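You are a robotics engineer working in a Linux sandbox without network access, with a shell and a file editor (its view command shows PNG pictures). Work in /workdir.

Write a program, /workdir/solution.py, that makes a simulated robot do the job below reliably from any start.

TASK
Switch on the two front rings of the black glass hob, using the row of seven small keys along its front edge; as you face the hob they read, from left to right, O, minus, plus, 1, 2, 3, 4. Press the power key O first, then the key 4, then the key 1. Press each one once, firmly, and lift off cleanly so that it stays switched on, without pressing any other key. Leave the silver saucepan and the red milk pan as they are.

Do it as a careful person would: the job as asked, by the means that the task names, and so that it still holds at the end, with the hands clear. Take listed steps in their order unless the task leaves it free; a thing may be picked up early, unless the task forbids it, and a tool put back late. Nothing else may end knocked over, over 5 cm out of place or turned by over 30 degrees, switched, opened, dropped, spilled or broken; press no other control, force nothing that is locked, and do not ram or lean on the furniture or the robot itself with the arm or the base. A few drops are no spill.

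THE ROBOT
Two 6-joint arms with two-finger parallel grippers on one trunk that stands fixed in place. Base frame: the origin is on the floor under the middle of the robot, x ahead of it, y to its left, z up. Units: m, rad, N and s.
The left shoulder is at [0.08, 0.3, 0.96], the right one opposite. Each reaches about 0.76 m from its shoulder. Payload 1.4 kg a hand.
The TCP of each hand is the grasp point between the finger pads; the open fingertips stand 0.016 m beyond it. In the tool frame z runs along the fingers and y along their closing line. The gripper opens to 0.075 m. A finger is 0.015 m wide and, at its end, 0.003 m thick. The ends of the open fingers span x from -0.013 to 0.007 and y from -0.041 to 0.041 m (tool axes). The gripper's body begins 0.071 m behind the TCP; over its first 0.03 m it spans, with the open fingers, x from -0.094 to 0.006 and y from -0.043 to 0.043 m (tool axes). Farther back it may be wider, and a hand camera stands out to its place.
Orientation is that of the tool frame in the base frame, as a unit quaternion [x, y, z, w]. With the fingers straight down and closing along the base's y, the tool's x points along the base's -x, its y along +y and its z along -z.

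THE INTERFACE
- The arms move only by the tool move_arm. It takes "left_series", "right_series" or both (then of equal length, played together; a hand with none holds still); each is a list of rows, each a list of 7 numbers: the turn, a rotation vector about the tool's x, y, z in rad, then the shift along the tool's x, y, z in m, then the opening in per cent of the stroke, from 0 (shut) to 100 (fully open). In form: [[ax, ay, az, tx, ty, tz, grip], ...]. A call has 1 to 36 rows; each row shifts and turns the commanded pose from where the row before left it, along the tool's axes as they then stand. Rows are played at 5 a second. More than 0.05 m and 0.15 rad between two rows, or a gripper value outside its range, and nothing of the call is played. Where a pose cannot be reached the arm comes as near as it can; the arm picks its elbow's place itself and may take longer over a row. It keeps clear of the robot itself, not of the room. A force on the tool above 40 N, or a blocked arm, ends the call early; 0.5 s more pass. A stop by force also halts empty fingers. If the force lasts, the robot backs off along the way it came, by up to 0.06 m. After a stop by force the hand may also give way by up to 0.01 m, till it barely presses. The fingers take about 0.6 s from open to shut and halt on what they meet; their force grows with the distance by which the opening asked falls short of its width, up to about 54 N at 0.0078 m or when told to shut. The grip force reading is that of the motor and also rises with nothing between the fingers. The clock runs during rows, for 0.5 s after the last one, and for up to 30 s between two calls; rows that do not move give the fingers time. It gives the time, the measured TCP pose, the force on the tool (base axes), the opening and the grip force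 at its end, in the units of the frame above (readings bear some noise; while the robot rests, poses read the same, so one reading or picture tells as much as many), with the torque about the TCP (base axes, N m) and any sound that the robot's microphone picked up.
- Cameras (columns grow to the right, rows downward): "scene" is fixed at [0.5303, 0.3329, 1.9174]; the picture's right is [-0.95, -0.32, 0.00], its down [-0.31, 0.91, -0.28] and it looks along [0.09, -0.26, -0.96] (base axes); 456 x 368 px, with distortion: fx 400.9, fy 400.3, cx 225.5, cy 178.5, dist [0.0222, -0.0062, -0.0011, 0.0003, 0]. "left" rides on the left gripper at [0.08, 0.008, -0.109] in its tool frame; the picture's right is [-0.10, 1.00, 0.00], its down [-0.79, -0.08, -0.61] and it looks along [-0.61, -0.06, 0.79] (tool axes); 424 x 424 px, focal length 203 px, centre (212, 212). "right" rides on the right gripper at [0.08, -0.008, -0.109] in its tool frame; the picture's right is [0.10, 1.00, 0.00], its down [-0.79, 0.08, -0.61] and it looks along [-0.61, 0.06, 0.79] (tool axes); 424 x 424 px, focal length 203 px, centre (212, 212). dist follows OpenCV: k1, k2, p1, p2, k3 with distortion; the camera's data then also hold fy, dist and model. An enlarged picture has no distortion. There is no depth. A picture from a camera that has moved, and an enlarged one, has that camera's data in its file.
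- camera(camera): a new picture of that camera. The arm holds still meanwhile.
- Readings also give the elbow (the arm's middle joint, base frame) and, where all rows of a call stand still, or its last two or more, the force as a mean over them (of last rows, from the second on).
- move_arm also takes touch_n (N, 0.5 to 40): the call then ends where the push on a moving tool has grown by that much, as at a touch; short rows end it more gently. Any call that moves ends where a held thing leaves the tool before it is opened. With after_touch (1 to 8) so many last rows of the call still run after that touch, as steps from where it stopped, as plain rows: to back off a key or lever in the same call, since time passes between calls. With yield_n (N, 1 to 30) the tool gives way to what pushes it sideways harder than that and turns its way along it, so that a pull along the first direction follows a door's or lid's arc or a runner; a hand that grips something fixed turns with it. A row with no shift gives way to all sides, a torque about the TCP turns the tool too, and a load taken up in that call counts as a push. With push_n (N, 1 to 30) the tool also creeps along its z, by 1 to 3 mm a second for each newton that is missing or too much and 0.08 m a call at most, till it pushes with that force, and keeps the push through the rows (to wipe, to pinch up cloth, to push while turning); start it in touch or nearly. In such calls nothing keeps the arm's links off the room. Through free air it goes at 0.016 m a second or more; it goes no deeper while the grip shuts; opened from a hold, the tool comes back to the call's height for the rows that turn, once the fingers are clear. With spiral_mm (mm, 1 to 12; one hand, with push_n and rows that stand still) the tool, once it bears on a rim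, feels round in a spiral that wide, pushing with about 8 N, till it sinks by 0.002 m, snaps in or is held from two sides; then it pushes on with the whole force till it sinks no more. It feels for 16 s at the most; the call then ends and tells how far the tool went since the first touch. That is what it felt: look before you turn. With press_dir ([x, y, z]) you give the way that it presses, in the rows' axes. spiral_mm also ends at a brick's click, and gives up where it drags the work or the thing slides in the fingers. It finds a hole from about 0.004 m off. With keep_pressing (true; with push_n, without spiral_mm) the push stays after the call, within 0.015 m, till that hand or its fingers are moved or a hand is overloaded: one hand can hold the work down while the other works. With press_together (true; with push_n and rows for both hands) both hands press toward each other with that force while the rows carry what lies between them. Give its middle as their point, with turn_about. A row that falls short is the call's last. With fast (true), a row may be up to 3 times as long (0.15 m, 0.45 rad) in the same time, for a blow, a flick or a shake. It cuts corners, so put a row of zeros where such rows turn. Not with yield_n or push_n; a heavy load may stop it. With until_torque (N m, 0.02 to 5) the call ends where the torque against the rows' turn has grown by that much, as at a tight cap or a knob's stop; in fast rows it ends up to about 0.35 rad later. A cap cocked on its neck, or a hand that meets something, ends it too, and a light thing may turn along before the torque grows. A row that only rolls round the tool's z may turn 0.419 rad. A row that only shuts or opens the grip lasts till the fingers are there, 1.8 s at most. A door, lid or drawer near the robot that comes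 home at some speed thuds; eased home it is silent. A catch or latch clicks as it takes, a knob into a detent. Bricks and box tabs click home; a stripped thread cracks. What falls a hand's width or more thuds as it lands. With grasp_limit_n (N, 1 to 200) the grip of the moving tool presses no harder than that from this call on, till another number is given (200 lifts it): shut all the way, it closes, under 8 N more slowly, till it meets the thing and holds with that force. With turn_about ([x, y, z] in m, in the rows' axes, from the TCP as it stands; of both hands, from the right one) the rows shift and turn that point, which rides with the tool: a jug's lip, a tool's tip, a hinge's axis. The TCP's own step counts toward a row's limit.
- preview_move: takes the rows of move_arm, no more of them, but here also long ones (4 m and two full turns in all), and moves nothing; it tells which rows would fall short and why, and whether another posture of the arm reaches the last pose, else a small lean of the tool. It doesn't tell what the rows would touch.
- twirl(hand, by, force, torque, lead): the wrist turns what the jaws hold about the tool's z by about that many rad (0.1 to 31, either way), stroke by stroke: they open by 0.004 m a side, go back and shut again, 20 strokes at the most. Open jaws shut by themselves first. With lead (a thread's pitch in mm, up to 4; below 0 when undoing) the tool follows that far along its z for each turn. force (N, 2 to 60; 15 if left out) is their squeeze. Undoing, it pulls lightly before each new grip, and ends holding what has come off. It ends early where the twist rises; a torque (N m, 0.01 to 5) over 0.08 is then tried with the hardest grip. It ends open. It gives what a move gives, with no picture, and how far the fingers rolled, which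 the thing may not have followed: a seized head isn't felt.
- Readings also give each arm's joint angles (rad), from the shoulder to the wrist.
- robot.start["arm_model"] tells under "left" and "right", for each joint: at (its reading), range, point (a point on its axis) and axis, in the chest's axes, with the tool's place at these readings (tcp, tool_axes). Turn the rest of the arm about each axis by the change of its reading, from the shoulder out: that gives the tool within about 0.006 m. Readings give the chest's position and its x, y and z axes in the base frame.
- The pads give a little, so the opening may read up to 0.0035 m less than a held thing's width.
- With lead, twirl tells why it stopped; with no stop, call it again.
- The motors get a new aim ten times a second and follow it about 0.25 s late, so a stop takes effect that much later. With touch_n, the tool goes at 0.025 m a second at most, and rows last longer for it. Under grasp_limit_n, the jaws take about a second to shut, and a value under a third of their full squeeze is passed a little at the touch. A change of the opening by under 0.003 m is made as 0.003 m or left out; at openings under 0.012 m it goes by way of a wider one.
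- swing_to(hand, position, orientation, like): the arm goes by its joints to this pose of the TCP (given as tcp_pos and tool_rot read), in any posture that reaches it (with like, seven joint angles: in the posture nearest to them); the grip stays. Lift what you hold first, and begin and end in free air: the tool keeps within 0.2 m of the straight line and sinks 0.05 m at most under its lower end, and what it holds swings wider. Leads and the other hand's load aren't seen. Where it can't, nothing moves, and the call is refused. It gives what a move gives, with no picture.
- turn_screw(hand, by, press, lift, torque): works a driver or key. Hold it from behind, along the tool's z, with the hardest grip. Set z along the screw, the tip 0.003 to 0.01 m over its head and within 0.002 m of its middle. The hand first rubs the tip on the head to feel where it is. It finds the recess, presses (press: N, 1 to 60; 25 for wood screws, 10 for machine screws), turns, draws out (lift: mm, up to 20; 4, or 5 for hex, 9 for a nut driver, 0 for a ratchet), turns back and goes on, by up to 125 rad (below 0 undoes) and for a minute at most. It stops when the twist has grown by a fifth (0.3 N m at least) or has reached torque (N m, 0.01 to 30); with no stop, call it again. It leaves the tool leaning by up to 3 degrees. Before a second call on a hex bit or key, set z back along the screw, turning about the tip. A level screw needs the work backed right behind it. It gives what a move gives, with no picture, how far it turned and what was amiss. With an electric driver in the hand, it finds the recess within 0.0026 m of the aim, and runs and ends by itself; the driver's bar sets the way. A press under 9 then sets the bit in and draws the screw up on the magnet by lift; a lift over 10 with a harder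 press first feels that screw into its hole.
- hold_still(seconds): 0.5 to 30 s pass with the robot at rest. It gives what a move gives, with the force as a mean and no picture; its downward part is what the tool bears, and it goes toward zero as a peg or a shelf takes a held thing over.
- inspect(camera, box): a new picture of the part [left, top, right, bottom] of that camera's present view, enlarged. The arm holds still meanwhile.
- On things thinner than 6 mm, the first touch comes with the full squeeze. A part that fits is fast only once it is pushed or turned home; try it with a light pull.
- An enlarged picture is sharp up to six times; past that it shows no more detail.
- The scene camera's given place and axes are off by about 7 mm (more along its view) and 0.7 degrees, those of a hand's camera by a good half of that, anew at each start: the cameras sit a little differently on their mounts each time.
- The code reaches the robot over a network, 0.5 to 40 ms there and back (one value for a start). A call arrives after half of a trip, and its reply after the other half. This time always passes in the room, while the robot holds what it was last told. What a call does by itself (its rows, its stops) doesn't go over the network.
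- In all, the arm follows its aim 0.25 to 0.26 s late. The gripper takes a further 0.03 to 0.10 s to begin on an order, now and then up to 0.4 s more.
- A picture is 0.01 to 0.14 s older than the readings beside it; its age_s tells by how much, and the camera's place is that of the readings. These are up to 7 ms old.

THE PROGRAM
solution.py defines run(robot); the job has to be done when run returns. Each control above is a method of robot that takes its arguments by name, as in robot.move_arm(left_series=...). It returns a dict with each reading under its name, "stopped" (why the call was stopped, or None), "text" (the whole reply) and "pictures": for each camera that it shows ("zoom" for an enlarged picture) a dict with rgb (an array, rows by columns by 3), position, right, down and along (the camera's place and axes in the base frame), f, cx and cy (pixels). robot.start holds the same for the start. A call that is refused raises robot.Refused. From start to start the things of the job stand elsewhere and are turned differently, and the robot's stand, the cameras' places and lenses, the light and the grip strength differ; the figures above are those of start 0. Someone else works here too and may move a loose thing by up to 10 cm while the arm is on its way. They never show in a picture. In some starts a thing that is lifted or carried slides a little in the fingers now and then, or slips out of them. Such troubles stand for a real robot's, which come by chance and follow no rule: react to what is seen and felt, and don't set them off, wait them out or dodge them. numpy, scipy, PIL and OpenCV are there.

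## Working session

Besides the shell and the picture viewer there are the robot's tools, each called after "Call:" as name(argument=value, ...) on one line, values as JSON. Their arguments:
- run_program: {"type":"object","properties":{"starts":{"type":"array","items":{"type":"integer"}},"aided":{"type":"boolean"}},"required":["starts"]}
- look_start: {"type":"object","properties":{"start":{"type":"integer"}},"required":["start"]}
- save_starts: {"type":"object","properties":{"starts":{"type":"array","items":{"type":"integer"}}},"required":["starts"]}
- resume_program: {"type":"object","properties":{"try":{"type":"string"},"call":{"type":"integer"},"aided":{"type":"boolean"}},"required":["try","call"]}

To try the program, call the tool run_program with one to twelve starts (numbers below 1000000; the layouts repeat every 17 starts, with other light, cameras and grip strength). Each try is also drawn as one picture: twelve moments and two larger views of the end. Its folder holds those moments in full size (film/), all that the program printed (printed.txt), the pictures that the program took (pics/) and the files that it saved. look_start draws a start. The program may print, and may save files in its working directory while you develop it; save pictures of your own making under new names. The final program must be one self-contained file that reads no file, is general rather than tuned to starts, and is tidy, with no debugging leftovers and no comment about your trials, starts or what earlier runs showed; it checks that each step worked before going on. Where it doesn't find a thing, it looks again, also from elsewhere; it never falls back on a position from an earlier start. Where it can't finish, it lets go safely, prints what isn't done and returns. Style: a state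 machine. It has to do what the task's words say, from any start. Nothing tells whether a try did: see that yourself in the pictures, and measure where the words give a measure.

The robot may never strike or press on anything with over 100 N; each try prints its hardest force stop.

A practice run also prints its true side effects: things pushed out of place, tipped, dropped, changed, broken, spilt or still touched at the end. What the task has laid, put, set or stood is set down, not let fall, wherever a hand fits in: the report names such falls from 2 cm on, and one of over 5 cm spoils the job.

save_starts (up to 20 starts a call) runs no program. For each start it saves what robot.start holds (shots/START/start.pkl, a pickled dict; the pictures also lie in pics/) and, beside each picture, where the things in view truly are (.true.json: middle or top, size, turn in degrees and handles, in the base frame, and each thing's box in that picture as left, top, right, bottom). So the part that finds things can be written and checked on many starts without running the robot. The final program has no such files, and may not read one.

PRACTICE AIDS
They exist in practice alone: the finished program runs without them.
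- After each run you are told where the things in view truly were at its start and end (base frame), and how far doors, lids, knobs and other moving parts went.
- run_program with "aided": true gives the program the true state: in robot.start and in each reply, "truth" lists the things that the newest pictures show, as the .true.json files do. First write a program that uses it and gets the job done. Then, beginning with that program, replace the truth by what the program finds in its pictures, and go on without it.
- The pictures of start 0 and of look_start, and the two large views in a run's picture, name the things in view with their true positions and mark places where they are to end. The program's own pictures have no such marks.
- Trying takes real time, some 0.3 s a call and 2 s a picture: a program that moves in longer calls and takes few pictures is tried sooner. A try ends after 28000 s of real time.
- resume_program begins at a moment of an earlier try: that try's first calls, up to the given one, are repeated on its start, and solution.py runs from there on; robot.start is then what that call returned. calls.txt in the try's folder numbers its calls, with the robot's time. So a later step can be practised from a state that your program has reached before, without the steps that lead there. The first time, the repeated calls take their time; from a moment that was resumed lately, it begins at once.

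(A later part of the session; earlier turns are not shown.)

```bash
cd /workdir && cat src/h_look.py src/i_job.py
```

```text
# ---------------------------------------------------------------- overlooking the hob

class Lookout:
    """A camera that overlooks the whole hob, and the hob's pose as that camera places it.

    cover() gives the balls of the arms that may hide things, in the hob frame.
    """

    def __init__(self, link, camera, cover):
        self.link, self.camera, self.cover = link, camera, cover
        self.whole = link.picture(camera)
        self.hob = None

    def find_row(self, hints):
        """Place the hob by its row of keys, trying the hinted poses first; tell whether it worked."""
        fixed = self.camera == "scene"
        fits, view = [], None
        for guess in hints + guess_rows(self.whole):
            if view is None or not view.shows(guess(ROW)).all():
                box = self.whole.box_around(guess(ROW), 22 if fixed else 40)
                view = self.link.close_up(self.camera, box)
            if fixed:
                fits.append(fit_row(view, guess, guess(ROW[3]), (0.01, 0.01, 0.03, 0.01, 0.01, 0.015)))
            else:
                fits.append(fit_row(view, guess, view.camera.pos, FIRST_LOOK_SPREAD))
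            if evidence(fits[-1]) > 5:
                break
        best = max(fits, key=evidence)
        self.hob = best.hob if evidence(best) > 3 else None
        return self.hob is not None

    def level_hob(self):
        """The hob's pose, made level and drawn towards a hob's usual height."""
        middle = self.hob(ROW[3])
        middle[2] = (middle[2] + USUAL_HOB_HEIGHT) / 2
        rot = turn_z(np.arctan2(-self.hob.rot[0, 1], self.hob.rot[1, 1]))
        return Pose(rot, middle - rot @ ROW[3])

    def close_up(self, points):
        """A close-up of points in the hob frame, and a mask of the pixels that no arm covers."""
        view = self.link.close_up(self.camera, self.whole.box_around(self.hob(points), 4))
        visible = np.ones(view.white.shape, np.float32)
        centres, radii = self.cover()
        centres = self.hob(centres)
        depths = view.camera.local(centres)[:, 2]
        for (u, v), radius, depth in zip(view.project(centres), radii, depths):
            if depth > 0.2:
                size = view.focal[0] * (radius + 0.015) / depth
                cv2.circle(visible, (int(u), int(v)), int(size), 0.0, -1)
        return view, visible

    def find_pans(self):
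        """The pans whose rims are made out, by name, as yet without their handles."""
        view, visible = self.close_up(plane_grid((-0.04, 0.42), (-0.44, 0.16), 0.06))
        rims = {shape: find_rim(view, self.hob, shape, visible) for shape in PAN_SHAPES}
        return {shape.name: Pan(shape, centre, None)
                for shape, (centre, score) in rims.items() if score > 0.25}

    def with_handle(self, pan):
        """The pan with every direction in which its handle may well point."""
        yaws = np.radians(np.arange(360.0))
        view, visible = self.close_up(handle_line(pan.shape, pan.centre, yaws[::10], (1.0,)))
        scores, seen = handle_scores(view, self.hob, pan.shape, pan.centre, visible, yaws)
        tops = np.flatnonzero(scores >= np.max([np.roll(scores, n) for n in range(-8, 9)], axis=0))
        likely = tops[scores[tops] >= min(0.7 * scores.max(), scores.max() - 0.15)]
        if scores.max() < 0.45:
            likely = np.union1d(likely, 10 * np.flatnonzero(seen[::10] < 0.4))
        return pan._replace(handles=yaws[likely])

    def ring_glows(self, ring, pans):
        """Whether the ring or its display shows bright red where no pan hides it."""
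        across = np.linspace(-1.0, 1.0, 60)
        square = plane_grid(across, across, 0.0)
        patches = np.array([(*ring.centre, GLASS_Z) + ring.radius * square,
                            (*ring.display, GLASS_Z) + 0.007 * square])
        view, visible = self.close_up(patches)
        camera = self.hob.local(view.camera.pos)
        lengths = np.linspace(0.0, 0.14, 15)[:, None, None, None]
        for patch, margin, least_share in zip(patches, (0.006, 0.003), (0.01, 0.08)):
            free = pan_distance(patch + lengths * unit(camera - patch), pans).min(axis=0) > margin
            free &= view.sample(visible, self.hob(patch)) > 0
            red, green, _ = np.moveaxis(view.sample(view.rgb, self.hob(patch)), -1, 0)
            if np.mean(free & (red > 140) & (red > 1.4 * green)) > least_share:
                return True
        return False


# ---------------------------------------------------------------- the job

SETBACKS_PER_KEY = 6
PRESS_FORCES = (8.0, 10.0, 15.0, 22.0)   # N: for the first press, and after each silent one
PRESS_STEP = 0.0025                      # m a row


class HobJob:
    """The state machine: each state is a method that returns the next state."""

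    def __init__(self, robot):
        self.link = Link(robot)
        self.arms = {side: Arm(self.link, side, robot.start) for side in SIDES}
        self.scene = None            # the scene camera's lookout
        self.hob = None              # the level hob that the arms steer by
        self.pans = {}
        self.to_press = list(TO_PRESS)
        self.glowing = set()
        self.arm = None              # the arm that is out at the hob, if any
        self.plan = None
        self.sighted = False         # whether its camera has seen the keys on this approach
        self.begin_key()

    def begin_key(self):
        self.link.clicks = 0         # each click switches the key over, so an odd count means on
        self.setbacks = 0
        self.silent_presses = 0
        self.failed_plans = []

    @property
    def key(self):
        return self.to_press[0]

    @property
    def target(self):
        return self.hob(KEYS[self.key])

    def run(self):
        state = self.next_step
        while state is not None:
            try:
                state = state()
            except Setback as setback:
                print(f"{state.__name__}: {setback}")
                state = self.recover

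    # ---- states

    def next_step(self):
        if self.setbacks >= SETBACKS_PER_KEY:
            return self.report
        if not self.to_press:
            return self.check_rings
        return self.clear_view

    def clear_view(self):
        """See that both hands wait in front of the worktop, out of the scene camera's way."""
        for arm in self.arms.values():
            waiting = arm.waiting_pose()
            if arm.pose.pos[0] > waiting.pos[0] + 0.05:
                arm.go(arm.pose.shifted((-0.04, 0.0, 0.02)), rest=0)
            if length(arm.pose.pos - waiting.pos) > 0.03:
                arm.go(waiting)
        return self.survey

    def survey(self):
        """Find the keys and both pans; what the scene camera misses, a raised hand looks for."""
        self.pans = {}
        if self.hob is None or self.setbacks:
            self.hob = None
            self.scene = Lookout(self.link, "scene", self.arm_balls)
        self.look_from(self.scene)
        for arm in self.arms.values():
            if len(self.pans) < len(PAN_SHAPES):
                arm.go(arm.lookout_pose(self.setbacks))
                self.look_from(Lookout(self.link, arm.side, self.arm_balls))
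                arm.go(arm.waiting_pose())
        if self.hob is None:
            raise Setback("the row of keys is nowhere to be seen")
        if len(self.pans) < len(PAN_SHAPES):
            raise Setback("a pan is nowhere to be seen")
        if self.scene.hob is None:
            self.scene.hob = self.hob
        return self.choose_plan

    def choose_plan(self):
        """Take the best way to the key that the robot, too, finds within reach."""
        def rating(plan):
            alike = [old for old in self.failed_plans
                     if old.side == plan.side and np.allclose(old.rot, plan.rot, atol=0.2)]
            return plan.score - 0.5 * len(alike)

        plans = [plan for arm in self.arms.values() for plan in self.planner(arm).plans(self.key, arm.pose)]
        for plan in sorted(plans, key=rating, reverse=True):
            arm = self.arms[plan.side]
            if arm.can_reach(plan.route + [hand_at(plan.rot, self.target - 0.03 * UP)]):
                arm.make_ready()
                self.plan, self.arm, self.sighted = plan, arm, False
                return self.travel
        raise Setback(f"there is no free way to key {self.key}")

    def travel(self):
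        """Go to the stand-off pose, short of the key and clear of the pans."""
        for pose in self.plan.route:
            self.require_pans_in_place()
            self.arm.go(pose)
        return self.close_in

    def close_in(self):
        """Approach in two stages, looking at the keys and the pans before each."""
        for distance in (0.4 * STAND_OFF, 0.0):
            self.sight_key()
            self.require_pans_in_place()
            self.arm.go(self.hover_pose().shifted(distance * self.plan.away), step=0.012)
        return self.take_aim

    def take_aim(self):
        """See that the fingertips hover over the key, and steer them there if they do not."""
        for _ in range(4):
            if self.link.clicks % 2:
                return self.withdraw
            self.sight_key()
            miss = self.target + HOVER * UP - self.arm.fingertip()
            if length(miss[:2]) < 0.006 and miss[2] < 0.006:
                return self.press
            miss[2] = max(miss[2], 0.0) + 0.004
            self.arm.command(self.arm.aim.shifted(miss), 0.004, rest=2)
        raise Setback(f"the fingertips do not settle over key {self.key}")

    def press(self):
        """Press in one steady stroke and lift off; a tap or a halt half way may switch the key twice.

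        The aim goes as far beyond the key as the joints give under the wanted force, so that
        the fingertips push straight down and do not slide.
        """
        arm, hover, clicks = self.arm, self.arm.aim, self.link.clicks
        touching = hover.shifted(self.target - arm.fingertip())
        force = PRESS_FORCES[min(self.silent_presses, len(PRESS_FORCES) - 1)]
        give = arm.linkage.give(arm.angles, self.target, force * UP)
        try:
            arm.command(touching.nudged(-give, touching(FINGERTIP)), PRESS_STEP,
                        via=[touching.shifted(0.5 * HOVER * UP), touching])
        finally:
            arm.command(hover.shifted(0.005 * UP), 0.012, rest=1, via=[touching])
        if self.link.clicks == clicks:
            self.silent_presses += 1
            raise Setback(f"key {self.key} did not click")
        if self.link.clicks % 2 == 0:
            raise Setback(f"key {self.key} bounced and is off again")
        return self.withdraw

    def withdraw(self):
        """Back out to the waiting pose along the roomiest way."""
        arm, self.plan = self.arm, None
        self.follow_pans()
        for pose in self.planner(arm).way_out(arm.pose, arm.waiting_pose()):
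            arm.go(pose, step=0.02, rest=0)
        self.arm = None
        return self.confirm

    def confirm(self):
        """Tick the key off if it has clicked on, and look at its ring; the power key has none."""
        if self.link.clicks % 2:
            key = self.to_press.pop(0)
            self.begin_key()
            print(f"key {key} clicked on")
            if key in RINGS and self.scene.ring_glows(RINGS[key], self.pans.values()):
                print(f"ring {key} glows")
        return self.next_step

    def recover(self):
        """After a setback, draw the hand back if it is out, then begin the key afresh."""
        self.setbacks += 1
        if self.plan is not None:
            self.failed_plans.append(self.plan)
        if self.arm is not None and self.setbacks <= SETBACKS_PER_KEY + 2:
            return self.withdraw
        return self.next_step

    def check_rings(self):
        """See that both rings glow now that the hands are clear; if need be, from a raised hand."""
        def look(lookout):
            self.glowing |= {key for key, ring in RINGS.items()
                             if lookout.ring_glows(ring, self.pans.values())}

        look(self.scene)
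        for arm in self.arms.values():
            if len(self.glowing) < len(RINGS):
                arm.go(arm.lookout_pose())
                lookout = Lookout(self.link, arm.side, self.arm_balls)
                if lookout.find_row([self.hob]):
                    look(lookout)
                arm.go(arm.waiting_pose())
        return self.report

    def report(self):
        faults = [f"key {key} is not pressed" for key in self.to_press]
        faults += [f"ring {key} is not seen to glow" for key in RINGS if key not in self.glowing]
        if self.arm is not None:
            faults.append(f"the {self.arm.side} hand is not clear of the hob")
        print("NOT DONE: " + "; ".join(faults) if faults else "done: both front rings are on")
        return None

    # ---- helpers

    def planner(self, arm):
        return Planner(arm.side, arm.linkage, self.hob, list(self.pans.values()))

    def arm_balls(self):
        centres, radii = zip(*(arm.balls() for arm in self.arms.values()))
        return self.hob.local(np.concatenate(centres)), np.concatenate(radii)

    def look_from(self, lookout):
        """Take in what is still unknown of the hob and the pans."""
        if lookout.hob is None and not lookout.find_row([] if self.hob is None else [self.hob]):
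            return
        if self.hob is None:
            self.hob = lookout.level_hob()
            for arm in self.arms.values():
                arm.lean = np.eye(3)
        for name, pan in lookout.find_pans().items():
            if name not in self.pans:
                self.pans[name] = lookout.with_handle(pan)

    def follow_pans(self):
        """Look at the pans again, take in any change, and name those that have moved."""
        moved = {name: self.scene.with_handle(pan) for name, pan in self.scene.find_pans().items()
                 if length(pan.centre - self.pans[name].centre) > 0.008}
        self.pans.update(moved)
        return list(moved)

    def require_pans_in_place(self):
        for name in self.follow_pans():
            raise Setback(f"the {name} is not where it was")

    def hover_pose(self):
        """The planned pose over the key, making up for the hand's lean where the joints allow."""
        place = self.target + HOVER * UP
        rot = self.arm.lean @ self.plan.rot
        righted = Pose(rot, place - rot @ lowest_point(self.plan.rot))
        slack = self.arm.linkage.solve(righted.rot, righted.pos)[0]
        return righted if slack > 0.08 else hand_at(self.plan.rot, place)

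    def sight_key(self):
        """Measure with the hand camera how the hand leans and where the key lies from its tip."""
        arm, place = self.arm, KEYS[self.key]
        in_sight = self.planner(arm).keys_in_sight(arm.pose.rot[None], arm.pose.pos[None])[0][0]
        nearest = ROW[np.argsort(length(ROW - place) + ~in_sight)[:3]]
        prior = self.hob.turned(arm.lean, arm.fingertip())
        spread, border, needed = (NEXT_LOOK_SPREAD, 30, 1.0) if self.sighted else (FIRST_LOOK_SPREAD, 50, 1.8)
        for points, more in (([place, *nearest], 0), (ROW, 30)):
            view = arm.look_at(prior(points), border + more)
            fit = fit_row(view, prior, view.camera.pos, spread)
            if evidence(fit) > needed:
                arm.lean = fit.hob.rot @ self.hob.rot.T
                self.hob = fit.hob.turned(arm.lean.T, arm.fingertip())
                self.sighted = True
                return
        raise Setback(f"the hand camera does not make out key {self.key}")


def run(robot):
    HobJob(robot).run()
```

```bash
cd /workdir && cat src/c_row.py src/d_pans.py src/e_mount.py
```

```text
# ---------------------------------------------------------------- finding the keys

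PATCH_STEP = 0.0004
LEGEND_HALF = 16
# How far a hand camera may misplace the hob: three turns about the camera, three shifts.
FIRST_LOOK_SPREAD = (0.06,) * 3 + (0.012,) * 3
NEXT_LOOK_SPREAD = (0.02,) * 3 + (0.004,) * 3
Mark = namedtuple("Mark", "key score pixel")
RowFit = namedtuple("RowFit", "hob marks")


def guess_rows(view):
    """Hob poses at which the picture has small bright spots spaced like the keys."""
    step = 0.002
    xs, ys = np.arange(0.25, 0.95, step), np.arange(-0.5, 0.75, step)
    ground = plane_grid(xs, ys, USUAL_HOB_HEIGHT)
    flat = np.log(view.sample(view.white, ground) + 30)
    around = np.zeros((17, 17), np.uint8)
    cv2.circle(around, (8, 8), 7, 1)
    smooth = cv2.GaussianBlur(flat, None, 1.3)
    spots = np.clip(smooth - cv2.dilate(smooth, around), 0, 0.2) * view.shows(ground)
    spots = cv2.GaussianBlur(spots.astype(np.float32), None, 1.0)
    yaws = np.radians(np.arange(-30, 30.1, 1.0))
    scores = np.zeros((len(yaws),) + spots.shape, np.float32)
    for score, yaw in zip(scores, yaws):
        for dx, dy, _ in ROW @ turn_z(yaw).T / step:
            score += cv2.warpAffine(spots, np.array([[1, 0, -dy], [0, 1, -dx]]), spots.shape[::-1])
    best_yaw = yaws[scores.argmax(axis=0)]
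    return [Pose(turn_z(best_yaw[i, j]), ground[i, j]) for i, j in peaks(scores.max(axis=0), 4, 15)]


def legend_template(key, pixels_per_cell):
    """The key's legend on the patch grid, blurred as the camera would show it."""
    fine, half = 4, 2 * LEGEND_HALF
    side = 2 * half + 1
    canvas = np.zeros((side * fine, side * fine), np.uint8)
    per_mm = fine * 0.001 / PATCH_STEP
    for stroke in LEGENDS[key]:
        corners = np.array(stroke) * (-per_mm, per_mm) + (side * fine - 1) / 2
        cv2.polylines(canvas, [np.round(corners).astype(np.int32)], False, 255, int(1.9 * per_mm))
    sharp = cv2.resize(canvas, (side, side), interpolation=cv2.INTER_AREA).astype(np.float32)
    spread = 0.6 * np.linalg.inv(pixels_per_cell.T @ pixels_per_cell) + 0.4 * np.eye(2)
    cells = np.stack(np.mgrid[-12:13, -12:13], -1)
    kernel = np.exp(-0.5 * np.einsum("ija,ab,ijb->ij", cells, np.linalg.inv(spread), cells))
    blurred = cv2.filter2D(sharp, -1, kernel / kernel.sum())
    return blurred[LEGEND_HALF:-LEGEND_HALF, LEGEND_HALF:-LEGEND_HALF]


def correlate(patch, template):
    """Normalised correlation over a key's face, blind to the even slope of a reflection."""
    cells = np.mgrid[-LEGEND_HALF:LEGEND_HALF + 1, -LEGEND_HALF:LEGEND_HALF + 1]
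    weights = np.clip((LEGEND_HALF - np.hypot(*cells)) / 3, 0, 1)
    weights /= weights.sum()

    def weighted_sum(image, shape):
        return cv2.matchTemplate(image, (weights * shape).astype(np.float32), cv2.TM_CCORR)

    variance = weighted_sum(patch ** 2, 1.0)
    for shape in (np.ones_like(weights), *cells):
        shape = shape / np.sqrt((weights * shape ** 2).sum())
        template = template - shape * (weights * shape * template).sum()
        variance -= weighted_sum(patch, shape) ** 2
    template = template / np.sqrt((weights * template ** 2).sum())
    return weighted_sum(patch, template) / np.sqrt(np.maximum(variance, 0) + 60)


def match_legend(view, hob, key, reach):
    """Marks for the places that look like the key's legend, within reach of its line of sight."""
    place = hob(KEYS[key])
    sight = unit(place - view.camera.pos)
    axes = hob.rot.T[:2] - np.outer(hob.rot.T[:2] @ sight, sight)
    pixels_per_cell = (view.project(place + PATCH_STEP * axes) - view.project(place)).T
    if np.linalg.svd(pixels_per_cell)[1][1] < 0.1:
        return []
    template = legend_template(key, pixels_per_cell)
    extent = np.minimum(reach * length(np.linalg.pinv(axes).T), 0.15)
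    half = (extent / PATCH_STEP).astype(int) + LEGEND_HALF
    grid = place + plane_grid(*(np.arange(-n, n + 1) * PATCH_STEP for n in half), 0.0)[..., :2] @ axes
    inner = np.s_[LEGEND_HALF:-LEGEND_HALF, LEGEND_HALF:-LEGEND_HALF]
    score = correlate(view.sample(view.white, grid), template)
    score *= cv2.erode(view.shows(grid).astype(np.uint8), np.ones(template.shape, np.uint8))[inner]
    marks = []
    for i, j in peaks(score, 6, 11):
        if score[i, j] > 0.62 and 0 < i < score.shape[0] - 1 and 0 < j < score.shape[1] - 1:
            weights = np.maximum(score[i - 1:i + 2, j - 1:j + 2] - score[i, j] + 0.05, 0)
            spot = np.average(grid[inner][i - 1:i + 2, j - 1:j + 2], axis=(0, 1), weights=weights)
            marks.append(Mark(key, score[i, j], view.project(spot)))
    return marks


def consistent_marks(marks, expected, slopes, spread, noise):
    """The best set of marks, one a key, that a single likely change of pose explains."""
    best, best_gain = [], 0.0
    for seed in marks:
        change, cov = np.zeros(6), np.diag(spread ** 2)
        chosen, total, options = [], 0.0, [seed]
        while options:
            rated = []
            for mark in options:
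                slope = slopes[mark.key]
                miss = mark.pixel - expected[mark.key] - slope @ change
                weight = np.linalg.inv(slope @ cov @ slope.T + noise ** 2 * np.eye(2))
                gain = mark.score - 0.57 - 0.025 * miss @ weight @ miss
                rated.append((gain, mark, miss, cov @ slope.T @ weight))
            gain, mark, miss, kalman = max(rated, key=lambda entry: entry[0])
            if gain < 0 and chosen:
                break
            change, cov = change + kalman @ miss, cov - kalman @ slopes[mark.key] @ cov
            chosen.append(mark)
            total += gain
            options = [other for other in marks if all(other.key != used.key for used in chosen)]
        if total > best_gain:
            best, best_gain = chosen, total
    return best


def fit_row(view, hob, pivot, spread):
    """Correct the hob's pose so that its keys fall on their legends in the picture.

    spread gives the expected error of the pose: three turns about pivot, three shifts.
    """
    spread = np.asarray(spread, float)
    noise = max(0.5, 0.0003 * view.focal[0] / length(hob(ROW[3]) - view.camera.pos))

    def pixels(change, keys):
        return view.project(hob.nudged(change, pivot)([KEYS[key] for key in keys]))

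    def misses(change):
        seen = np.array([mark.pixel for mark in marks])
        errors = (pixels(change, [mark.key for mark in marks]) - seen) / noise
        return np.concatenate([errors.ravel(), change / spread])

    change, marks = np.zeros(6), []
    wide = np.maximum(2.5 * (spread[:3].max() * length(hob(ROW) - pivot) + spread[3:].max()), 0.04)
    for reaches, slack in ((wide, 2.5), (np.full(len(KEYS), 0.007), 1.5)):
        fitted = hob.nudged(change, pivot)
        marks = [mark for key, reach in zip(KEYS, reaches) for mark in match_legend(view, fitted, key, reach)]
        now = pixels(change, KEYS)
        slopes = np.stack([(pixels(change + step, KEYS) - now) / 1e-4 for step in 1e-4 * np.eye(6)], -1)
        marks = consistent_marks(marks, dict(zip(KEYS, now - slopes @ change)),
                                 dict(zip(KEYS, slopes)), spread, slack * noise)
        if not marks:
            return RowFit(hob, [])
        change = least_squares(misses, change, x_scale=spread).x
    return RowFit(hob.nudged(change, pivot), marks)


def evidence(fit):
    """How surely a fit is right, roughly as the number of clearly read legends."""
    return sum(max(mark.score - 0.65, 0) for mark in fit.marks) / 0.2


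# ---------------------------------------------------------------- finding the pans

PanShape = namedtuple("PanShape", "name radius height root_z end_z reach red")
PAN_SHAPES = (PanShape("milk pan", 0.07, 0.068, 0.056, 0.089, 0.222, True),
              PanShape("saucepan", 0.08, 0.083, 0.071, 0.104, 0.232, False))
HANDLE_RADIUS = 0.011
Pan = namedtuple("Pan", "shape centre handles")


def handle_line(shape, centre, yaws, fractions):
    """Points on the handle's axis, from its root (0) to its end (1), for each yaw."""
    fractions = np.asarray(fractions, float)[:, None]
    out = shape.radius + fractions * (shape.reach - shape.radius)
    rise = shape.root_z + fractions * (shape.end_z - shape.root_z)
    return centre + heading(yaws)[..., None, :] * out + rise * UP


def edge_directions(image, floor):
    """The brightness gradient along rows and columns, scaled to about one at clear edges."""
    smooth = cv2.GaussianBlur(np.log(image + 25), None, 0.8)
    gradient = np.stack(np.gradient(smooth), -1)
    return gradient / np.sqrt((gradient ** 2).sum(-1, keepdims=True) + floor ** 2)


def find_rim(view, hob, shape, visible):
    """The pan's middle in the hob frame and how well its rim shows there."""
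    step = 0.0015
    ground = plane_grid(np.arange(-0.1, 0.56, step), np.arange(-0.53, 0.28, step), shape.height)
    rgb = view.sample(view.rgb, hob(ground))
    seen = view.sample(visible, hob(ground)) * view.shows(hob(ground))
    edges = edge_directions(rgb[..., 0], 0.03) * seen[..., None]
    offsets = np.stack(np.mgrid[-60:61, -60:61], -1) * step

    def mean_over(image, weights):
        return cv2.filter2D(image.astype(np.float32), -1, weights.astype(np.float32))

    def ring(radius):
        weights = np.exp(-0.5 * ((length(offsets) - radius) / step) ** 2)
        return weights / weights.sum()

    outline = ring(shape.radius + 0.001)
    ridge = 0.7 * outline - 0.3 * ring(shape.radius - 0.005)
    rim = -sum(mean_over(edges[..., k], ridge * unit(offsets)[..., k]) for k in (0, 1))
    redness = (rgb[..., 0] - rgb[..., 1:].max(axis=2)) / (rgb[..., 0] + 25)
    red_rim = mean_over(np.clip(6 * redness - 1, 0, 1) * seen, ring(shape.radius - 0.002))
    share = np.maximum(mean_over(seen, outline), 0.6)
    white = rgb.min(axis=2)
    light = np.clip((white - np.percentile(white, 25)) / 35, 0, 1)
    disc = length(offsets) < 0.55 * shape.radius
    slant = 1 - unit(hob.local(view.camera.pos) - ground)[..., 2]    # hides what is in the pan
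    filled = np.maximum(mean_over(np.maximum(light, 1 - seen), disc / disc.sum()), 1.3 * slant)
    colour = red_rim / share if shape.red else 1 - red_rim / share
    score = rim / share * filled * (0.3 + 0.7 * colour)
    i, j = peaks(score, 1, 9)[0]
    return ground[i, j] * (1, 1, 0), float(score[i, j])


def strip_frame(view, axis):
    """For lines in space: their sideways direction, and their run and normal in the picture."""
    along = unit(axis[:, -1:] - axis[:, :1])
    run = unit(view.project(axis + 0.002 * along) - view.project(axis))[..., ::-1]
    return unit(np.cross(along, axis - view.camera.pos)) * HANDLE_RADIUS, run, run[..., ::-1] * (1, -1)


def outline_scores(view, axis, seen):
    """How much each line looks like a grey rod: two long edges, and none across it."""
    across, run, normal = strip_frame(view, axis)
    channels = [edge_directions(view.rgb[..., k], 0.02).astype(np.float32) for k in (0, 2)]
    count = np.maximum(seen.sum(axis=-1), 16)

    def gradient(edges, width, direction):
        return (view.sample(edges, axis + width * across) * direction).sum(-1) * seen

    def straight_edge(edges, width):
        steady = np.abs(gradient(edges, width, normal).reshape(len(axis), 4, -1).sum(-1)).sum(-1)
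        return np.maximum(steady - 0.7 * np.abs(gradient(edges, width, run)).sum(-1), 0) / count

    sides = [np.max([straight_edge(edges, side * width) for edges in channels
                     for width in (0.75, 0.9, 1.05, 1.2)], axis=0) for side in (-1, 1)]
    crossings = np.mean([np.abs(gradient(edges, width, run)).sum(-1) / count
                         for edges in channels for width in (-0.5, 0.0, 0.5)], axis=0)
    middle = np.median([view.sample(view.white, axis + width * across)
                        for width in (-0.6, -0.3, 0.0, 0.3, 0.6)], axis=0)
    glare = (np.clip((middle - 150) / 50, 0, 1) * seen).sum(-1) / count
    return np.sqrt(sides[0] * sides[1]) - 0.6 * crossings - 0.6 * glare


def mirror_scores(view, axis, seen):
    """How much each line looks like a rod's mirror image: darker than both its flanks."""
    across = strip_frame(view, axis)[0]
    grey = np.log(cv2.GaussianBlur(view.rgb.mean(axis=2), None, 0.7) + 25)
    left, middle, right = (view.sample(grey, axis + width * across) for width in (-1.6, 0.0, 1.6))
    darker = np.clip((np.minimum(left, right) - middle) / 0.25, 0, 1)
    return (darker * seen).sum(-1) / np.maximum(seen.sum(-1), 16)


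def handle_scores(view, hob, shape, centre, visible, yaws):
    """For each yaw, the evidence for a handle there, and how much of it would be in sight."""
    line = handle_line(shape, centre, yaws, np.linspace(0.2, 0.96, 40))
    axis, mirrored = hob(line), hob(line * (1, 1, -1) + 2 * GLASS_Z * UP)
    seen, mirror_seen = (view.sample(visible, points) * view.shows(points) for points in (axis, mirrored))
    scores = outline_scores(view, axis, seen) + 0.6 * mirror_scores(view, mirrored, mirror_seen)
    return scores, seen.mean(axis=-1)


# ---------------------------------------------------------------- the hand camera's mount

# Edges of a finger as its camera sees them: tool x, distance from the pad's face, tool z.
FINGER_EDGES = (
    [(0.0065, 0.0008, 0.0155), (0.0065, 0.003, 0.0155)],
    [(0.0065, 0.0032, 0.0145), (0.0065, 0.005, 0.003), (0.007, 0.0072, -0.010),
     (0.007, 0.0098, -0.019), (0.008, 0.016, -0.035)],
    [(0.005, 0.0003, 0.0155), (0.0, 0.0003, 0.016), (-0.006, 0.0008, 0.016), (-0.019, 0.0008, 0.0)],
)


def find_mount_error(sightings):
    """Where the camera really sits on the hand, from the outline of the open fingers.

    sightings holds (view, tool pose, finger gap).  Returns the camera's offset from its
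    given place in tool axes, and how well the outline matched.
    """
    models = []
    for view, tool, gap in sightings:
        points, ahead = [], []
        for side, edge in itertools.product((-1, 1), FINGER_EDGES):
            corners = (np.array(edge) + (0, gap / 2, 0)) * (1, side, 1)
            for first, second in zip(corners, corners[1:]):
                stretch = np.linspace(first, second, 9)
                points.append(stretch[1:-1])
                ahead.append(stretch[2:])
        points, ahead = np.concatenate(points), np.concatenate(ahead)
        run = unit(view.project(tool(ahead)) - view.project(tool(points)))
        edges = [edge_directions(view.rgb[..., k], 0.03).astype(np.float32) for k in (0, 2)]
        models.append((view, tool, points, run * (1, -1), edges))

    def match(offsets):
        total = 0.0
        for view, tool, points, normal, edges in models:
            placed = tool(points - offsets[:, None])
            total = total + np.mean([np.abs((view.sample(channel, placed) * normal).sum(-1))
                                     for channel in edges], axis=(0, 2))
        return total / len(models)

    best = np.zeros(3)
    for step, count in ((0.0012, 13), (0.0003, 6)):
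        offsets = best + step * np.array(list(itertools.product(range(-count, count + 1), repeat=3)))
        scores = match(offsets)
        best = offsets[scores.argmax()]
    return best, float(scores.max())
```

```bash
cd /workdir && cat src/f_plan.py src/g_arm.py; cat dev/debug_tail.py dev/summ.sh dev/build.sh
```

```text
# ---------------------------------------------------------------- the hand, the arm and the room

FINGERTIP = np.array([0.0, 0.0, 0.016])
FINGERTIP_HALF = np.array([0.0055, 0.003, 0.0])
WRIST = np.array([-0.044, 0.0, -0.166])
JOINT_STIFFNESS = np.array([80.0, 80.0, 80.0, 80.0, 15.0, 10.0, 10.0])
CAMERA_PLACE = np.array([0.08, 0.0, -0.109])
CAMERA_LOOK = np.array([-0.61, 0.0, 0.79])
# Cross-sections of the shut gripper: tool z, least x, greatest x, half width along y.
HAND_SECTIONS = np.array([
    (-0.087, -0.100, 0.012, 0.055), (-0.064, -0.100, 0.012, 0.055), (-0.058, -0.098, 0.011, 0.039),
    (-0.050, -0.094, 0.010, 0.035), (-0.040, -0.074, 0.009, 0.027), (-0.020, -0.047, 0.008, 0.016),
    (0.000, -0.022, 0.007, 0.008), (0.016, -0.006, 0.006, 0.003)])
# Motor, camera stalk and camera as balls: tool x, y, z and radius.
HAND_BALLS = np.array([
    (-0.044, 0, -0.100, 0.036), (-0.044, 0, -0.130, 0.036), (-0.044, 0, -0.166, 0.040),
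    (-0.083, 0, -0.095, 0.024), (0.005, 0, -0.118, 0.016), (0.030, 0, -0.118, 0.016),
    (0.055, 0, -0.118, 0.016), (0.080, 0, -0.118, 0.026)])


def hand_shape():
    """The shut hand as rows of tool x, y, z and radius."""
    balls = [HAND_BALLS]
    for z in (0.016, 0.008, 0.0, -0.01, -0.02, -0.03, -0.04, -0.05, -0.064, -0.076, -0.087):
        low, high, half = (np.interp(z, HAND_SECTIONS[:, 0], column) for column in HAND_SECTIONS.T[1:])
        xs = np.linspace(low, high, int((high - low) / 0.016) + 2)
        ys = np.linspace(-half, half, int(2 * half / 0.016) + 2)
        balls.append([(x, y, z, 0.0) for x in xs for y in ys if x in (low, high) or abs(y) == half])
    return np.concatenate(balls)


HAND = hand_shape()


def hand_rotation(yaw, pitch, roll):
    """Fingers leaning by pitch from straight down towards the heading yaw, rolled by roll."""
    angles = np.stack(np.broadcast_arrays(yaw, np.pi - np.asarray(pitch), roll), -1)
    return Rotation.from_euler("ZYZ", angles).as_matrix()


def lowest_point(rots):
    """The point of the shut fingertips, in tool axes, that meets a level surface first."""
    return FINGERTIP - FINGERTIP_HALF * np.clip(rots[..., 2, :] / 0.25, -1, 1)


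def hand_at(rot, point):
    """The tool's pose with its lowest fingertip point at the given place."""
    return Pose(rot, point - rot @ lowest_point(rot))


def trace(poses, step=0.02, turn=0.1):
    """Rotations and positions at even steps along straight moves from pose to pose."""
    rots, places = [poses[0].rot[None]], [poses[0].pos[None]]
    for first, second in zip(poses, poses[1:]):
        swing = Rotation.from_matrix(first.rot.T @ second.rot).as_rotvec()
        count = int(max(length(second.pos - first.pos) / step, length(swing) / turn)) + 1
        shares = np.arange(1, count + 1)[:, None] / count
        rots.append(first.rot @ Rotation.from_rotvec(shares * swing).as_matrix())
        places.append(first.pos + shares * (second.pos - first.pos))
    return np.concatenate(rots), np.concatenate(places)


class Linkage:
    """An arm's joints: a turret, three joints in an upright plane, a wrist bend and a roll."""

    def __init__(self, model, chest):
        self.points = chest(model["point"])
        self.axes = np.array(model["axis"]) @ chest.rot.T
        self.angles = np.array(model["at"])
        self.limits = np.array(model["range"])
        forward = np.cross(chest.rot @ model["axis"][1], UP)
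        links = np.diff([*self.points[[1, 3, 4]], self.points[5] - 0.04 * forward], axis=0)
        self.lengths = length(links)
        self.slopes = np.arctan2(links[:, 2], links @ forward)

    def give(self, angles, point, force):
        """How far the soft joints let the hand turn and shift at point when force acts there."""
        carried, change = Pose(np.eye(3), np.zeros(3)), np.zeros(6)
        for origin, axis, turn, stiffness in zip(self.points, self.axes, angles - self.angles, JOINT_STIFFNESS):
            origin, axis = carried(origin), carried.rot @ axis
            lever = np.cross(axis, point - origin)
            change += np.concatenate([axis, lever]) * (lever @ force) / stiffness
            carried = carried.nudged(np.concatenate([turn * axis, np.zeros(3)]), origin)
        return change

    def solve(self, rots, places):
        """For tool poses: the least angle left to a joint's end, and balls around wrist and forearm."""
        fingers = rots[..., 2]
        wrist = places + rots @ WRIST
        forward = unit((wrist - self.points[0]) * (1, 1, 0))
        sideways = np.cross(UP, forward)
        bend_axis = unit(np.cross(fingers, sideways))
        down = np.cross(sideways, bend_axis)
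        knuckle = wrist - self.lengths[2] * down
        shoulder = self.points[0] * (1, 1, 0) + self.points[1, 2] * UP + 0.02 * forward
        out, rise = ((knuckle - shoulder) * forward).sum(-1), (knuckle - shoulder)[..., 2]
        upper, fore = self.lengths[:2]
        span = np.hypot(out, rise)
        opening = np.arccos(np.clip((upper ** 2 + span ** 2 - fore ** 2) / (2 * upper * span), -1, 1))
        first = np.arctan2(rise, out) + opening
        second = np.arctan2(rise - upper * np.sin(first), out - upper * np.cos(first))
        third = np.arctan2(down[..., 2], (down * forward).sum(-1))
        dips = self.slopes - np.stack([first, second, third], -1)
        pitches = self.angles[[1, 3, 4]] + np.diff(dips, axis=-1, prepend=0)
        bend = np.arccos(np.clip((fingers * sideways).sum(-1), -1, 1))
        roll = np.arccos(np.clip(-(rots[..., 0] * bend_axis).sum(-1), -1, 1))
        joints = np.concatenate([pitches, bend[..., None], roll[..., None]], -1)
        low, high = self.limits[[1, 3, 4, 5, 6]].T
        slack = np.minimum(joints - low, high - joints)
        slack[..., 3] -= 0.3
        slack = np.minimum(slack.min(-1), 6 * (upper + fore - 0.02 - span))
        elbow = shoulder + upper * (np.cos(first)[..., None] * forward + np.sin(first)[..., None] * UP)
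        balls = [wrist + 0.055 * bend_axis, knuckle]
        balls += [knuckle + share * (elbow - knuckle) for share in (0.2, 0.4, 0.6, 0.8, 1.0)]
        return slack, np.stack(balls, -2)


ARM_BALL_RADIUS = 0.05


def corner_distance(first, second):
    """The signed distance to the quarter space where both coordinates are negative."""
    outside = np.hypot(np.maximum(first, 0), np.maximum(second, 0))
    return outside + np.minimum(np.maximum(first, second), 0)


def pan_distance(points, pans):
    """The distance of points in the hob frame to the nearest pan or handle."""
    nearest = np.full(points.shape[:-1], 1.0)
    for shape, centre, handles in pans:
        beside = length(points[..., :2] - centre[:2]) - shape.radius
        nearest = np.minimum(nearest, corner_distance(beside, points[..., 2] - shape.height))
        for root, end in handle_line(shape, centre, handles, (0.0, 1.0)):
            rod = end - root
            share = np.clip((points - root) @ rod / (rod @ rod), 0, 1)
            nearest = np.minimum(nearest, length(points - root - share[..., None] * rod) - HANDLE_RADIUS)
    return nearest


def kitchen_distance(points):
    """The distance of points in the hob frame to the worktops and to the tall unit on the right."""
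    x, y, z = np.moveaxis(points, -1, 0)
    worktop = corner_distance(np.minimum(WORKTOP_EDGE_X - x, 0.25 - y), z - GLASS_Z)
    return np.minimum(worktop, corner_distance(-0.1 - x, y + 0.47))


# ---------------------------------------------------------------- choosing how to press

HOVER = 0.017
AMPLE_ROOM = 2.5
Plan = namedtuple("Plan", "score room side rot away route")


class Planner:
    """Chooses one arm's hand pose and path for a key, given where the hob and the pans are."""

    def __init__(self, side, linkage, hob, pans):
        self.side, self.linkage, self.hob, self.pans = side, linkage, hob, pans

    def room(self, rots, places, extra=0.0):
        """For tool poses: the least clearance, in units of how far that part may be off.

        Poses that the arm cannot take have a negative room.
        """
        slack, arm = self.linkage.solve(rots, places)
        hand = places[:, None] + HAND[:, :3] @ rots.transpose(0, 2, 1)
        balls = np.concatenate([hand, arm], axis=1)
        radii = np.concatenate([HAND[:, 3], np.full(arm.shape[1], ARM_BALL_RADIUS)])
        from_tip = np.minimum(length(balls - (places + rots @ FINGERTIP)[:, None]), 0.2)
        local = self.hob.local(balls)
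        by_pans = (pan_distance(local, self.pans) - radii) / (0.005 + extra + 0.06 * from_tip)
        by_kitchen = (kitchen_distance(local) - radii) / (0.0005 + extra + 0.09 * from_tip)
        by_kitchen[from_tip < 0.02] = AMPLE_ROOM
        own_side = (SIDES[self.side] * balls[..., 1] + 0.22 - radii) / 0.01
        least = np.minimum(np.minimum(by_pans, by_kitchen), own_side).min(axis=1)
        return np.minimum(np.minimum(least, (slack - 0.04) / 0.04), AMPLE_ROOM)

    def keys_in_sight(self, rots, places):
        """For tool poses: which keys the hand camera sees, and how steeply (a sine)."""
        keys = self.hob(ROW)
        rays = (keys - places[:, None]) @ rots - CAMERA_PLACE
        in_frame = unit(rays) @ CAMERA_LOOK > 0.74
        share = (0.008 - CAMERA_PLACE[0]) / np.minimum(rays[..., 0], -1e-6)
        crossing = CAMERA_PLACE + share[..., None] * rays
        half = np.interp(crossing[..., 2], HAND_SECTIONS[:, 0], HAND_SECTIONS[:, 3])
        behind_hand = (share < 1) & (crossing[..., 2] < 0.019) & (np.abs(crossing[..., 1]) < half + 0.003)
        to_camera = (places + rots @ CAMERA_PLACE)[:, None] - keys
        steepness = unit(to_camera)[..., 2]
        way = keys[:, None] + np.linspace(0.1, 1.0, 10)[:, None] * to_camera[..., None, :]
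        behind_pan = pan_distance(self.hob.local(way), self.pans).min(axis=-1) < 0.003
        return in_frame & ~behind_hand & ~behind_pan & (steepness > 0.15), steepness

    def route(self, start, goal):
        """The roomiest of a few ways between two tool poses, as (room, poses after start)."""
        ways = [[goal]]
        for back, up in ((0.05, 0.0), (0.05, 0.05), (0.1, 0.0), (0.1, 0.08), (0.0, 0.08)):
            ways.append([goal.shifted((-back, 0.0, up)), goal])
        best = (-np.inf, None)
        for way in ways:
            room = self.room(*trace([start] + way), extra=0.005)[1:].min()
            if room > best[0] + 0.1:
                best = (room, way)
            if room > AMPLE_ROOM - 0.5:
                break
        return best

    def plans(self, key, start):
        """Ways to press the key with this arm, coming from the tool pose start."""
        target, index = self.hob(KEYS[key]), list(KEYS).index(key)
        grid = itertools.product(range(-75, 76, 15), (10, 20, 28, 35, 42, 48, 54), range(-105, 106, 15))
        yaw, pitch, roll = np.radians(list(grid)).T
        rots = self.hob.rot @ hand_rotation(yaw, pitch, roll)
        places = target - np.einsum("nij,nj->ni", rots, lowest_point(rots))
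        room = np.minimum(self.room(rots, places), self.room(rots, places + HOVER * UP))
        sight, steepness = self.keys_in_sight(rots, places + HOVER * UP)
        merit = (np.minimum(steepness[:, index] / 0.5, 1.0) + 0.2 * np.minimum(sight.sum(axis=1), 4)
                 - 0.1 * np.abs(yaw) - 0.1 * np.abs(roll) - 0.1 * np.abs(pitch - 0.5))
        usable = np.flatnonzero((room > 0) & sight[:, index])
        found = []
        for n in usable[np.argsort(-(room_worth(room) + merit)[usable])][:30]:
            if len(found) >= 4 and room_worth(room[n]) + merit[n] < max(plan.score for plan in found):
                break
            hover = Pose(rots[n], places[n] + HOVER * UP)
            way_in, worth, away = self.way_in(hover, yaw[n])
            if way_in > 0:
                way_there, route = self.route(start, hover.shifted(STAND_OFF * away))
                least = min(room[n], way_in, way_there)
                if least > 0:
                    score = room_worth(least) + merit[n] + worth
                    found.append(Plan(score, least, self.side, rots[n], away, route))
        return found

    def way_in(self, hover, yaw):
        """The best straight approach to the hover pose: room, a mark for sight, direction away."""
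        steps = np.linspace(0.0, STAND_OFF, 7)[1:, None]
        rots = np.repeat(hover.rot[None], len(steps), axis=0)
        options = []
        for bearing, rise in itertools.product((0.0, yaw, -0.6, 0.6), (0.5, 0.25, 1.0)):
            away = self.hob.rot @ unit(rise * UP - heading(bearing))
            room = self.room(rots, hover.pos + steps * away, extra=0.05 * steps).min()
            sight = self.keys_in_sight(rots[:1], hover.pos + steps[-1:] * away)[0]
            options.append((room, 0.3 * min(sight.sum() - 4, 0), away))
        return max(options, key=lambda option: room_worth(option[0]) + option[1])

    def way_out(self, pose, waiting):
        """Poses that lead from pose, wherever it is, back to the waiting pose."""
        if self.hob.local(pose(FINGERTIP))[0] < -STAND_OFF - 0.04:
            return [waiting]
        best = (-np.inf, None)
        for bearing, rise in itertools.product((0.0, -0.6, 0.6, -1.1, 1.1), (0.5, 0.2, 1.0)):
            clear = pose.shifted(STAND_OFF * self.hob.rot @ unit(rise * UP - heading(bearing)))
            room = self.room(*trace([pose, clear], 0.012))[1:].min()
            if room > best[0]:
                onward, way = self.route(waiting, clear)
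                if min(room, onward + 0.5) > best[0]:
                    best = (min(room, onward + 0.5), way[::-1] + [waiting])
        return best[1]


def room_worth(room):
    return 2.5 * np.sqrt(np.maximum(room, 0))


# ---------------------------------------------------------------- driving an arm

class Setback(Exception):
    """A step did not work out; the hand withdraws and the key is tried afresh."""


class Link:
    """Passes calls on to the robot and counts the clicks that its microphone reports."""

    def __init__(self, robot):
        self.robot = robot
        self.clicks = 0

    def call(self, control, **arguments):
        try:
            reply = getattr(self.robot, control)(**arguments)
        except self.robot.Refused as refusal:
            raise Setback(f"{control} was refused ({refusal})") from refusal
        self.clicks += str(reply.get("heard")).count("click")
        return reply

    def picture(self, camera):
        return View(self.call("camera", camera=camera)["pictures"][camera])

    def close_up(self, camera, box):
        return View(self.call("inspect", camera=camera, box=box)["pictures"]["zoom"])


class Arm:
    """One arm: its commanded pose (aim), its measured pose, and its hand camera."""

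    def __init__(self, link, side, start):
        self.link, self.side = link, side
        chest = Pose(np.transpose(start["chest axes"]), start["chest position"])
        self.linkage = Linkage(start["arm_model"][side], chest)
        self.read(start)
        self.aim = self.pose
        self.grip = 100.0
        self.first_picture = start["pictures"][side]
        self.first_sighting = (View(self.first_picture), self.pose, self.gap)
        self.camera_on_hand = self.pose.inverse() @ self.first_sighting[0].camera
        self.mount_error = None
        self.lean = np.eye(3)        # how the hand's read orientation is turned from its true one

    def read(self, reply):
        rot = Rotation.from_quat(reply[f"{self.side}_tool_rot"]).as_matrix()
        self.pose = Pose(rot, reply[f"{self.side}_tcp_pos"])
        self.angles = np.array(reply[f"{self.side}_joint angles"])
        self.gap = reply[f"{self.side}_finger_gap"]

    def waiting_pose(self):
        """A pose in front of the worktop that leaves the scene camera a free view."""
        return hand_at(hand_rotation(0.0, 0.6, 0.0), np.array([0.29, SIDES[self.side] * 0.3, 1.04]))

    def lookout_pose(self, variant=0):
        """One of a few raised poses from which the hand camera overlooks the hob."""
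        inward = 0.06 * (variant % 3)
        place = np.array([0.35, SIDES[self.side] * (0.28 - inward), 1.17])
        return hand_at(hand_rotation(-SIDES[self.side] * 0.3, 0.75, 0.0), place)

    def fingertip(self):
        return self.pose(lowest_point(self.lean.T @ self.pose.rot))

    def rows_through(self, aims, step, turn):
        rots, places = trace([self.aim] + aims, step, turn)
        back = rots[:-1].transpose(0, 2, 1)
        turns = Rotation.from_matrix(back @ rots[1:]).as_rotvec()
        shifts = np.einsum("nij,nj->ni", back, np.diff(places, axis=0))
        return np.column_stack([turns, shifts, np.full(len(turns), self.grip)]).tolist()

    def can_reach(self, poses):
        rows = self.rows_through(poses, 0.05, 0.15)[:36]
        reply = self.link.call("preview_move", **{f"{self.side}_series": rows})
        return "every row is in reach" in reply["text"]

    def command(self, aim, step, rest=0, via=()):
        """Move the commanded pose straight to aim, or via other poses, then rest for so many rows."""
        rows = self.rows_through([*via, aim], step, 0.1) + [[0.0] * 6 + [self.grip]] * rest
        for first in range(0, len(rows), 36):
            reply = self.link.call("move_arm", **{f"{self.side}_series": rows[first:first + 36]})
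            self.read(reply)
            if reply["stopped"] or "out of reach" in reply["text"]:
                self.aim = self.pose
                raise Setback(reply["stopped"] or f"the {self.side} arm fell short of its pose")
        self.aim = aim

    def go(self, goal, step=0.025, rest=2):
        """Bring the measured pose to goal, allowing for how far the arm now sags from its aim."""
        aim = Pose(goal.rot @ self.pose.rot.T @ self.aim.rot, goal.pos + self.aim.pos - self.pose.pos)
        if length(aim.pos - goal.pos) > 0.025:
            aim = goal
        self.command(aim, step, rest)
        if length(self.pose.pos - goal.pos) > 0.03:
            raise Setback(f"something holds the {self.side} arm back")

        self.grip = opening
        self.command(self.aim, 0.01, rest=2)

    def whole_view(self):
        """The hand camera's present view, for choosing a part of it to enlarge."""
        view = View(self.first_picture)
        view.camera = self.pose @ self.camera_on_hand
        return view

    def look_at(self, points, border):
        """A close-up of the points, with the camera at its calibrated place."""
        view = self.link.close_up(self.side, self.whole_view().box_around(points, border))
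        if self.mount_error is not None:
            view.camera = view.camera.shifted(self.pose.rot @ self.mount_error)
        return view

    def make_ready(self):
        """Calibrate the camera against the open fingers, then shut them into one pointer."""
        if self.mount_error is None:
            view = self.look_at(self.pose([(0.006, y, z) for y in (-0.055, 0.055) for z in (-0.03, 0.02)]), 12)
            error, match = find_mount_error([self.first_sighting, (view, self.pose, self.gap)])
            self.mount_error = error if match > 0.5 else np.zeros(3)
        if self.grip > 0:
            self.set_grip(0.0)
        if self.gap > 0.004:
            self.grip = 100.0
            raise Setback(f"the {self.side} fingers did not shut")

    def balls(self):
        """Centres and radii of balls that cover the hand and the forearm."""
        arm = self.linkage.solve(self.pose.rot, self.pose.pos)[1]
        return (np.concatenate([self.pose(HAND[:, :3]), arm]),
                np.concatenate([HAND[:, 3], np.full(len(arm), ARM_BALL_RADIUS)]))


# ======== DEV ONLY ========
import pickle as _pk, time as _tm
np.set_printoptions(precision=1, suppress=True, linewidth=200)
_LOG = []
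_f = open('dbg.txt', 'w')
def _p(*a):
    print(*a, file=_f, flush=True)
def _ypr(R):
    a = Rotation.from_matrix(R).as_euler('ZYZ', degrees=True); return '(%.0f %.0f %.0f)' % (a[0], 180 - a[1], a[2])
def _wrap(cls, name, after):
    old = getattr(cls, name) if cls else globals()[name]
    def new(*a, **k):
        r = old(*a, **k); after(r, *a, **k); return r
    new.__name__ = name
    if cls: setattr(cls, name, new)
    else: globals()[name] = new
_N = [0]; _LAST = [None]
def _call(r, self, control, **k):
    _N[0] += 1
    if control == 'move_arm': _LAST[0] = {a: b for a, b in r.items() if a != 'pictures'}
    for l in r['text'].splitlines():
        if l.startswith('heard') or 'out of reach' in l or 'stopped' in l or (control == 'preview_move' and 'every row' not in l): _p('   !!', _N[0], control, l[:200])
_wrap(Link, 'call', _call)
_wrap(Arm, 'command', lambda r, s, aim, step, rest=0, via=(): _p('   mv', _N[0], s.side[0], 'tip', s.fingertip() * 1000, 'lag', (s.pose.pos - aim.pos) * 1000, 'rot', np.degrees(Rotation.from_matrix(s.pose.rot @ aim.rot.T).as_rotvec()), 'F', np.array(_LAST[0][s.side+'_force'])))
_wrap(Arm, 'command', lambda r, s, aim, step, rest=0, via=(): _LOG.append(('mv', _N[0], s.side, aim.rot, aim.pos, _LAST[0])))
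def _fit(r, view, hob, pivot, spread):
    _LOG.append(('fit', _N[0], view.rgb.astype(np.uint8), view.camera.rot, view.camera.pos, view.focal, view.centre, hob.rot, hob.pos, pivot, spread))
    _p('   fit', _N[0], 'f%.0f' % view.focal[0], ' '.join('%s:%.2f' % (m.key, m.score) for m in r.marks), 'rot', np.degrees(Rotation.from_matrix(r.hob.rot).as_rotvec()))
_wrap(None, 'fit_row', _fit)
_wrap(None, 'find_rim', lambda r, v, h, sh, vis: _p('   rim', _N[0], sh.name, r[0][:2] * 1000, '%.2f' % r[1]))
def _hs(r, v, h, sh, c, vis, yaws):
    sc = r[0]; b = sc.argmax(); far = np.abs((np.arange(360) - b + 180) % 360 - 180) > 12
    _p('   handle', _N[0], sh.name, b, '%.2f 2nd %.2f' % (sc[b], sc[far].max()))
_wrap(None, 'handle_scores', _hs)
_wrap(None, 'find_mount_error', lambda r, s: _p('   mount', r[0] * 1000, '%.2f' % r[1]))
_wrap(HobJob, 'sight_key', lambda r, s: _p('   sight', s.key, 'key', s.hob(KEYS[s.key]) * 1000, 'key-tip', (s.hob(KEYS[s.key]) - s.arm.fingertip()) * 1000))
_wrap(HobJob, 'choose_plan', lambda r, s: _p('PLAN', s.key, s.plan.side, _ypr(s.plan.rot), 'room %.1f score %.1f' % (s.plan.room, s.plan.score), 'away', s.plan.away * 10, len(s.plan.route)))
_wrap(HobJob, 'survey', lambda r, s: _p('HOB', s.hob.pos * 1000, [(n, s.hob(p.centre)[:2] * 1000, np.degrees(p.handles)[:6]) for n, p in s.pans.items()]))
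_wrap(Setback, '__init__', lambda r, s, e: _p('SETBACK', e))
_wrap(Lookout, 'ring_glows', lambda r, s, k, p: _p('   glow', _N[0], s.camera, k.radius, r))
_JOB = [None]
_oldcmd = Arm.command
def _cmd(s, aim, step, rest=0, via=()):
    j = _JOB[0]
    if step == 0.012 and rest == 1:
        keep = j.hob, s.lean
        try:
            j.sight_key()
            _p('PRESSED', j.key, _ypr(j.plan.rot), 'key-tip', (j.hob(KEYS[j.key]) - s.fingertip()) * 1000, 'lag', (s.pose.pos - s.aim.pos) * 1000)
        except Setback: _p('PRESSED', j.key, 'unseen')
        j.hob, s.lean = keep
    _oldcmd(s, aim, step, rest, via)
Arm.command = _cmd
def run(robot):
    t = _tm.process_time()
    _LOG.append(('start', 0, {a: b for a, b in robot.start.items() if a != 'pictures'}))
    _JOB[0] = HobJob(robot)
    try: _JOB[0].run()
    finally:
        _p('cpu', _tm.process_time() - t); _pk.dump(_LOG, open('log.pkl', 'wb'))
for d in "$@"; do echo "$(basename $d): $(grep -o "PLAN . .\|heard: .*\|SETBACK.*\|!! [0-9]* [a-z_]* [^h].*" $d/dbg.txt | sed 's/heard: //;s/PLAN //' | cut -c1-70 | tr '\n' ';') $(grep PRESSED $d/dbg.txt | sed 's/.*key-tip//;s/lag.*//;s/PRESSED//;s/  */ /g' | tr -d '\n') $(grep cpu $d/dbg.txt | cut -c1-8)"; done
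cd /workdir; cat src/[a-z]_*.py > dev/sol.py; cat dev/sol.py dev/debug_tail.py > solution.py
```

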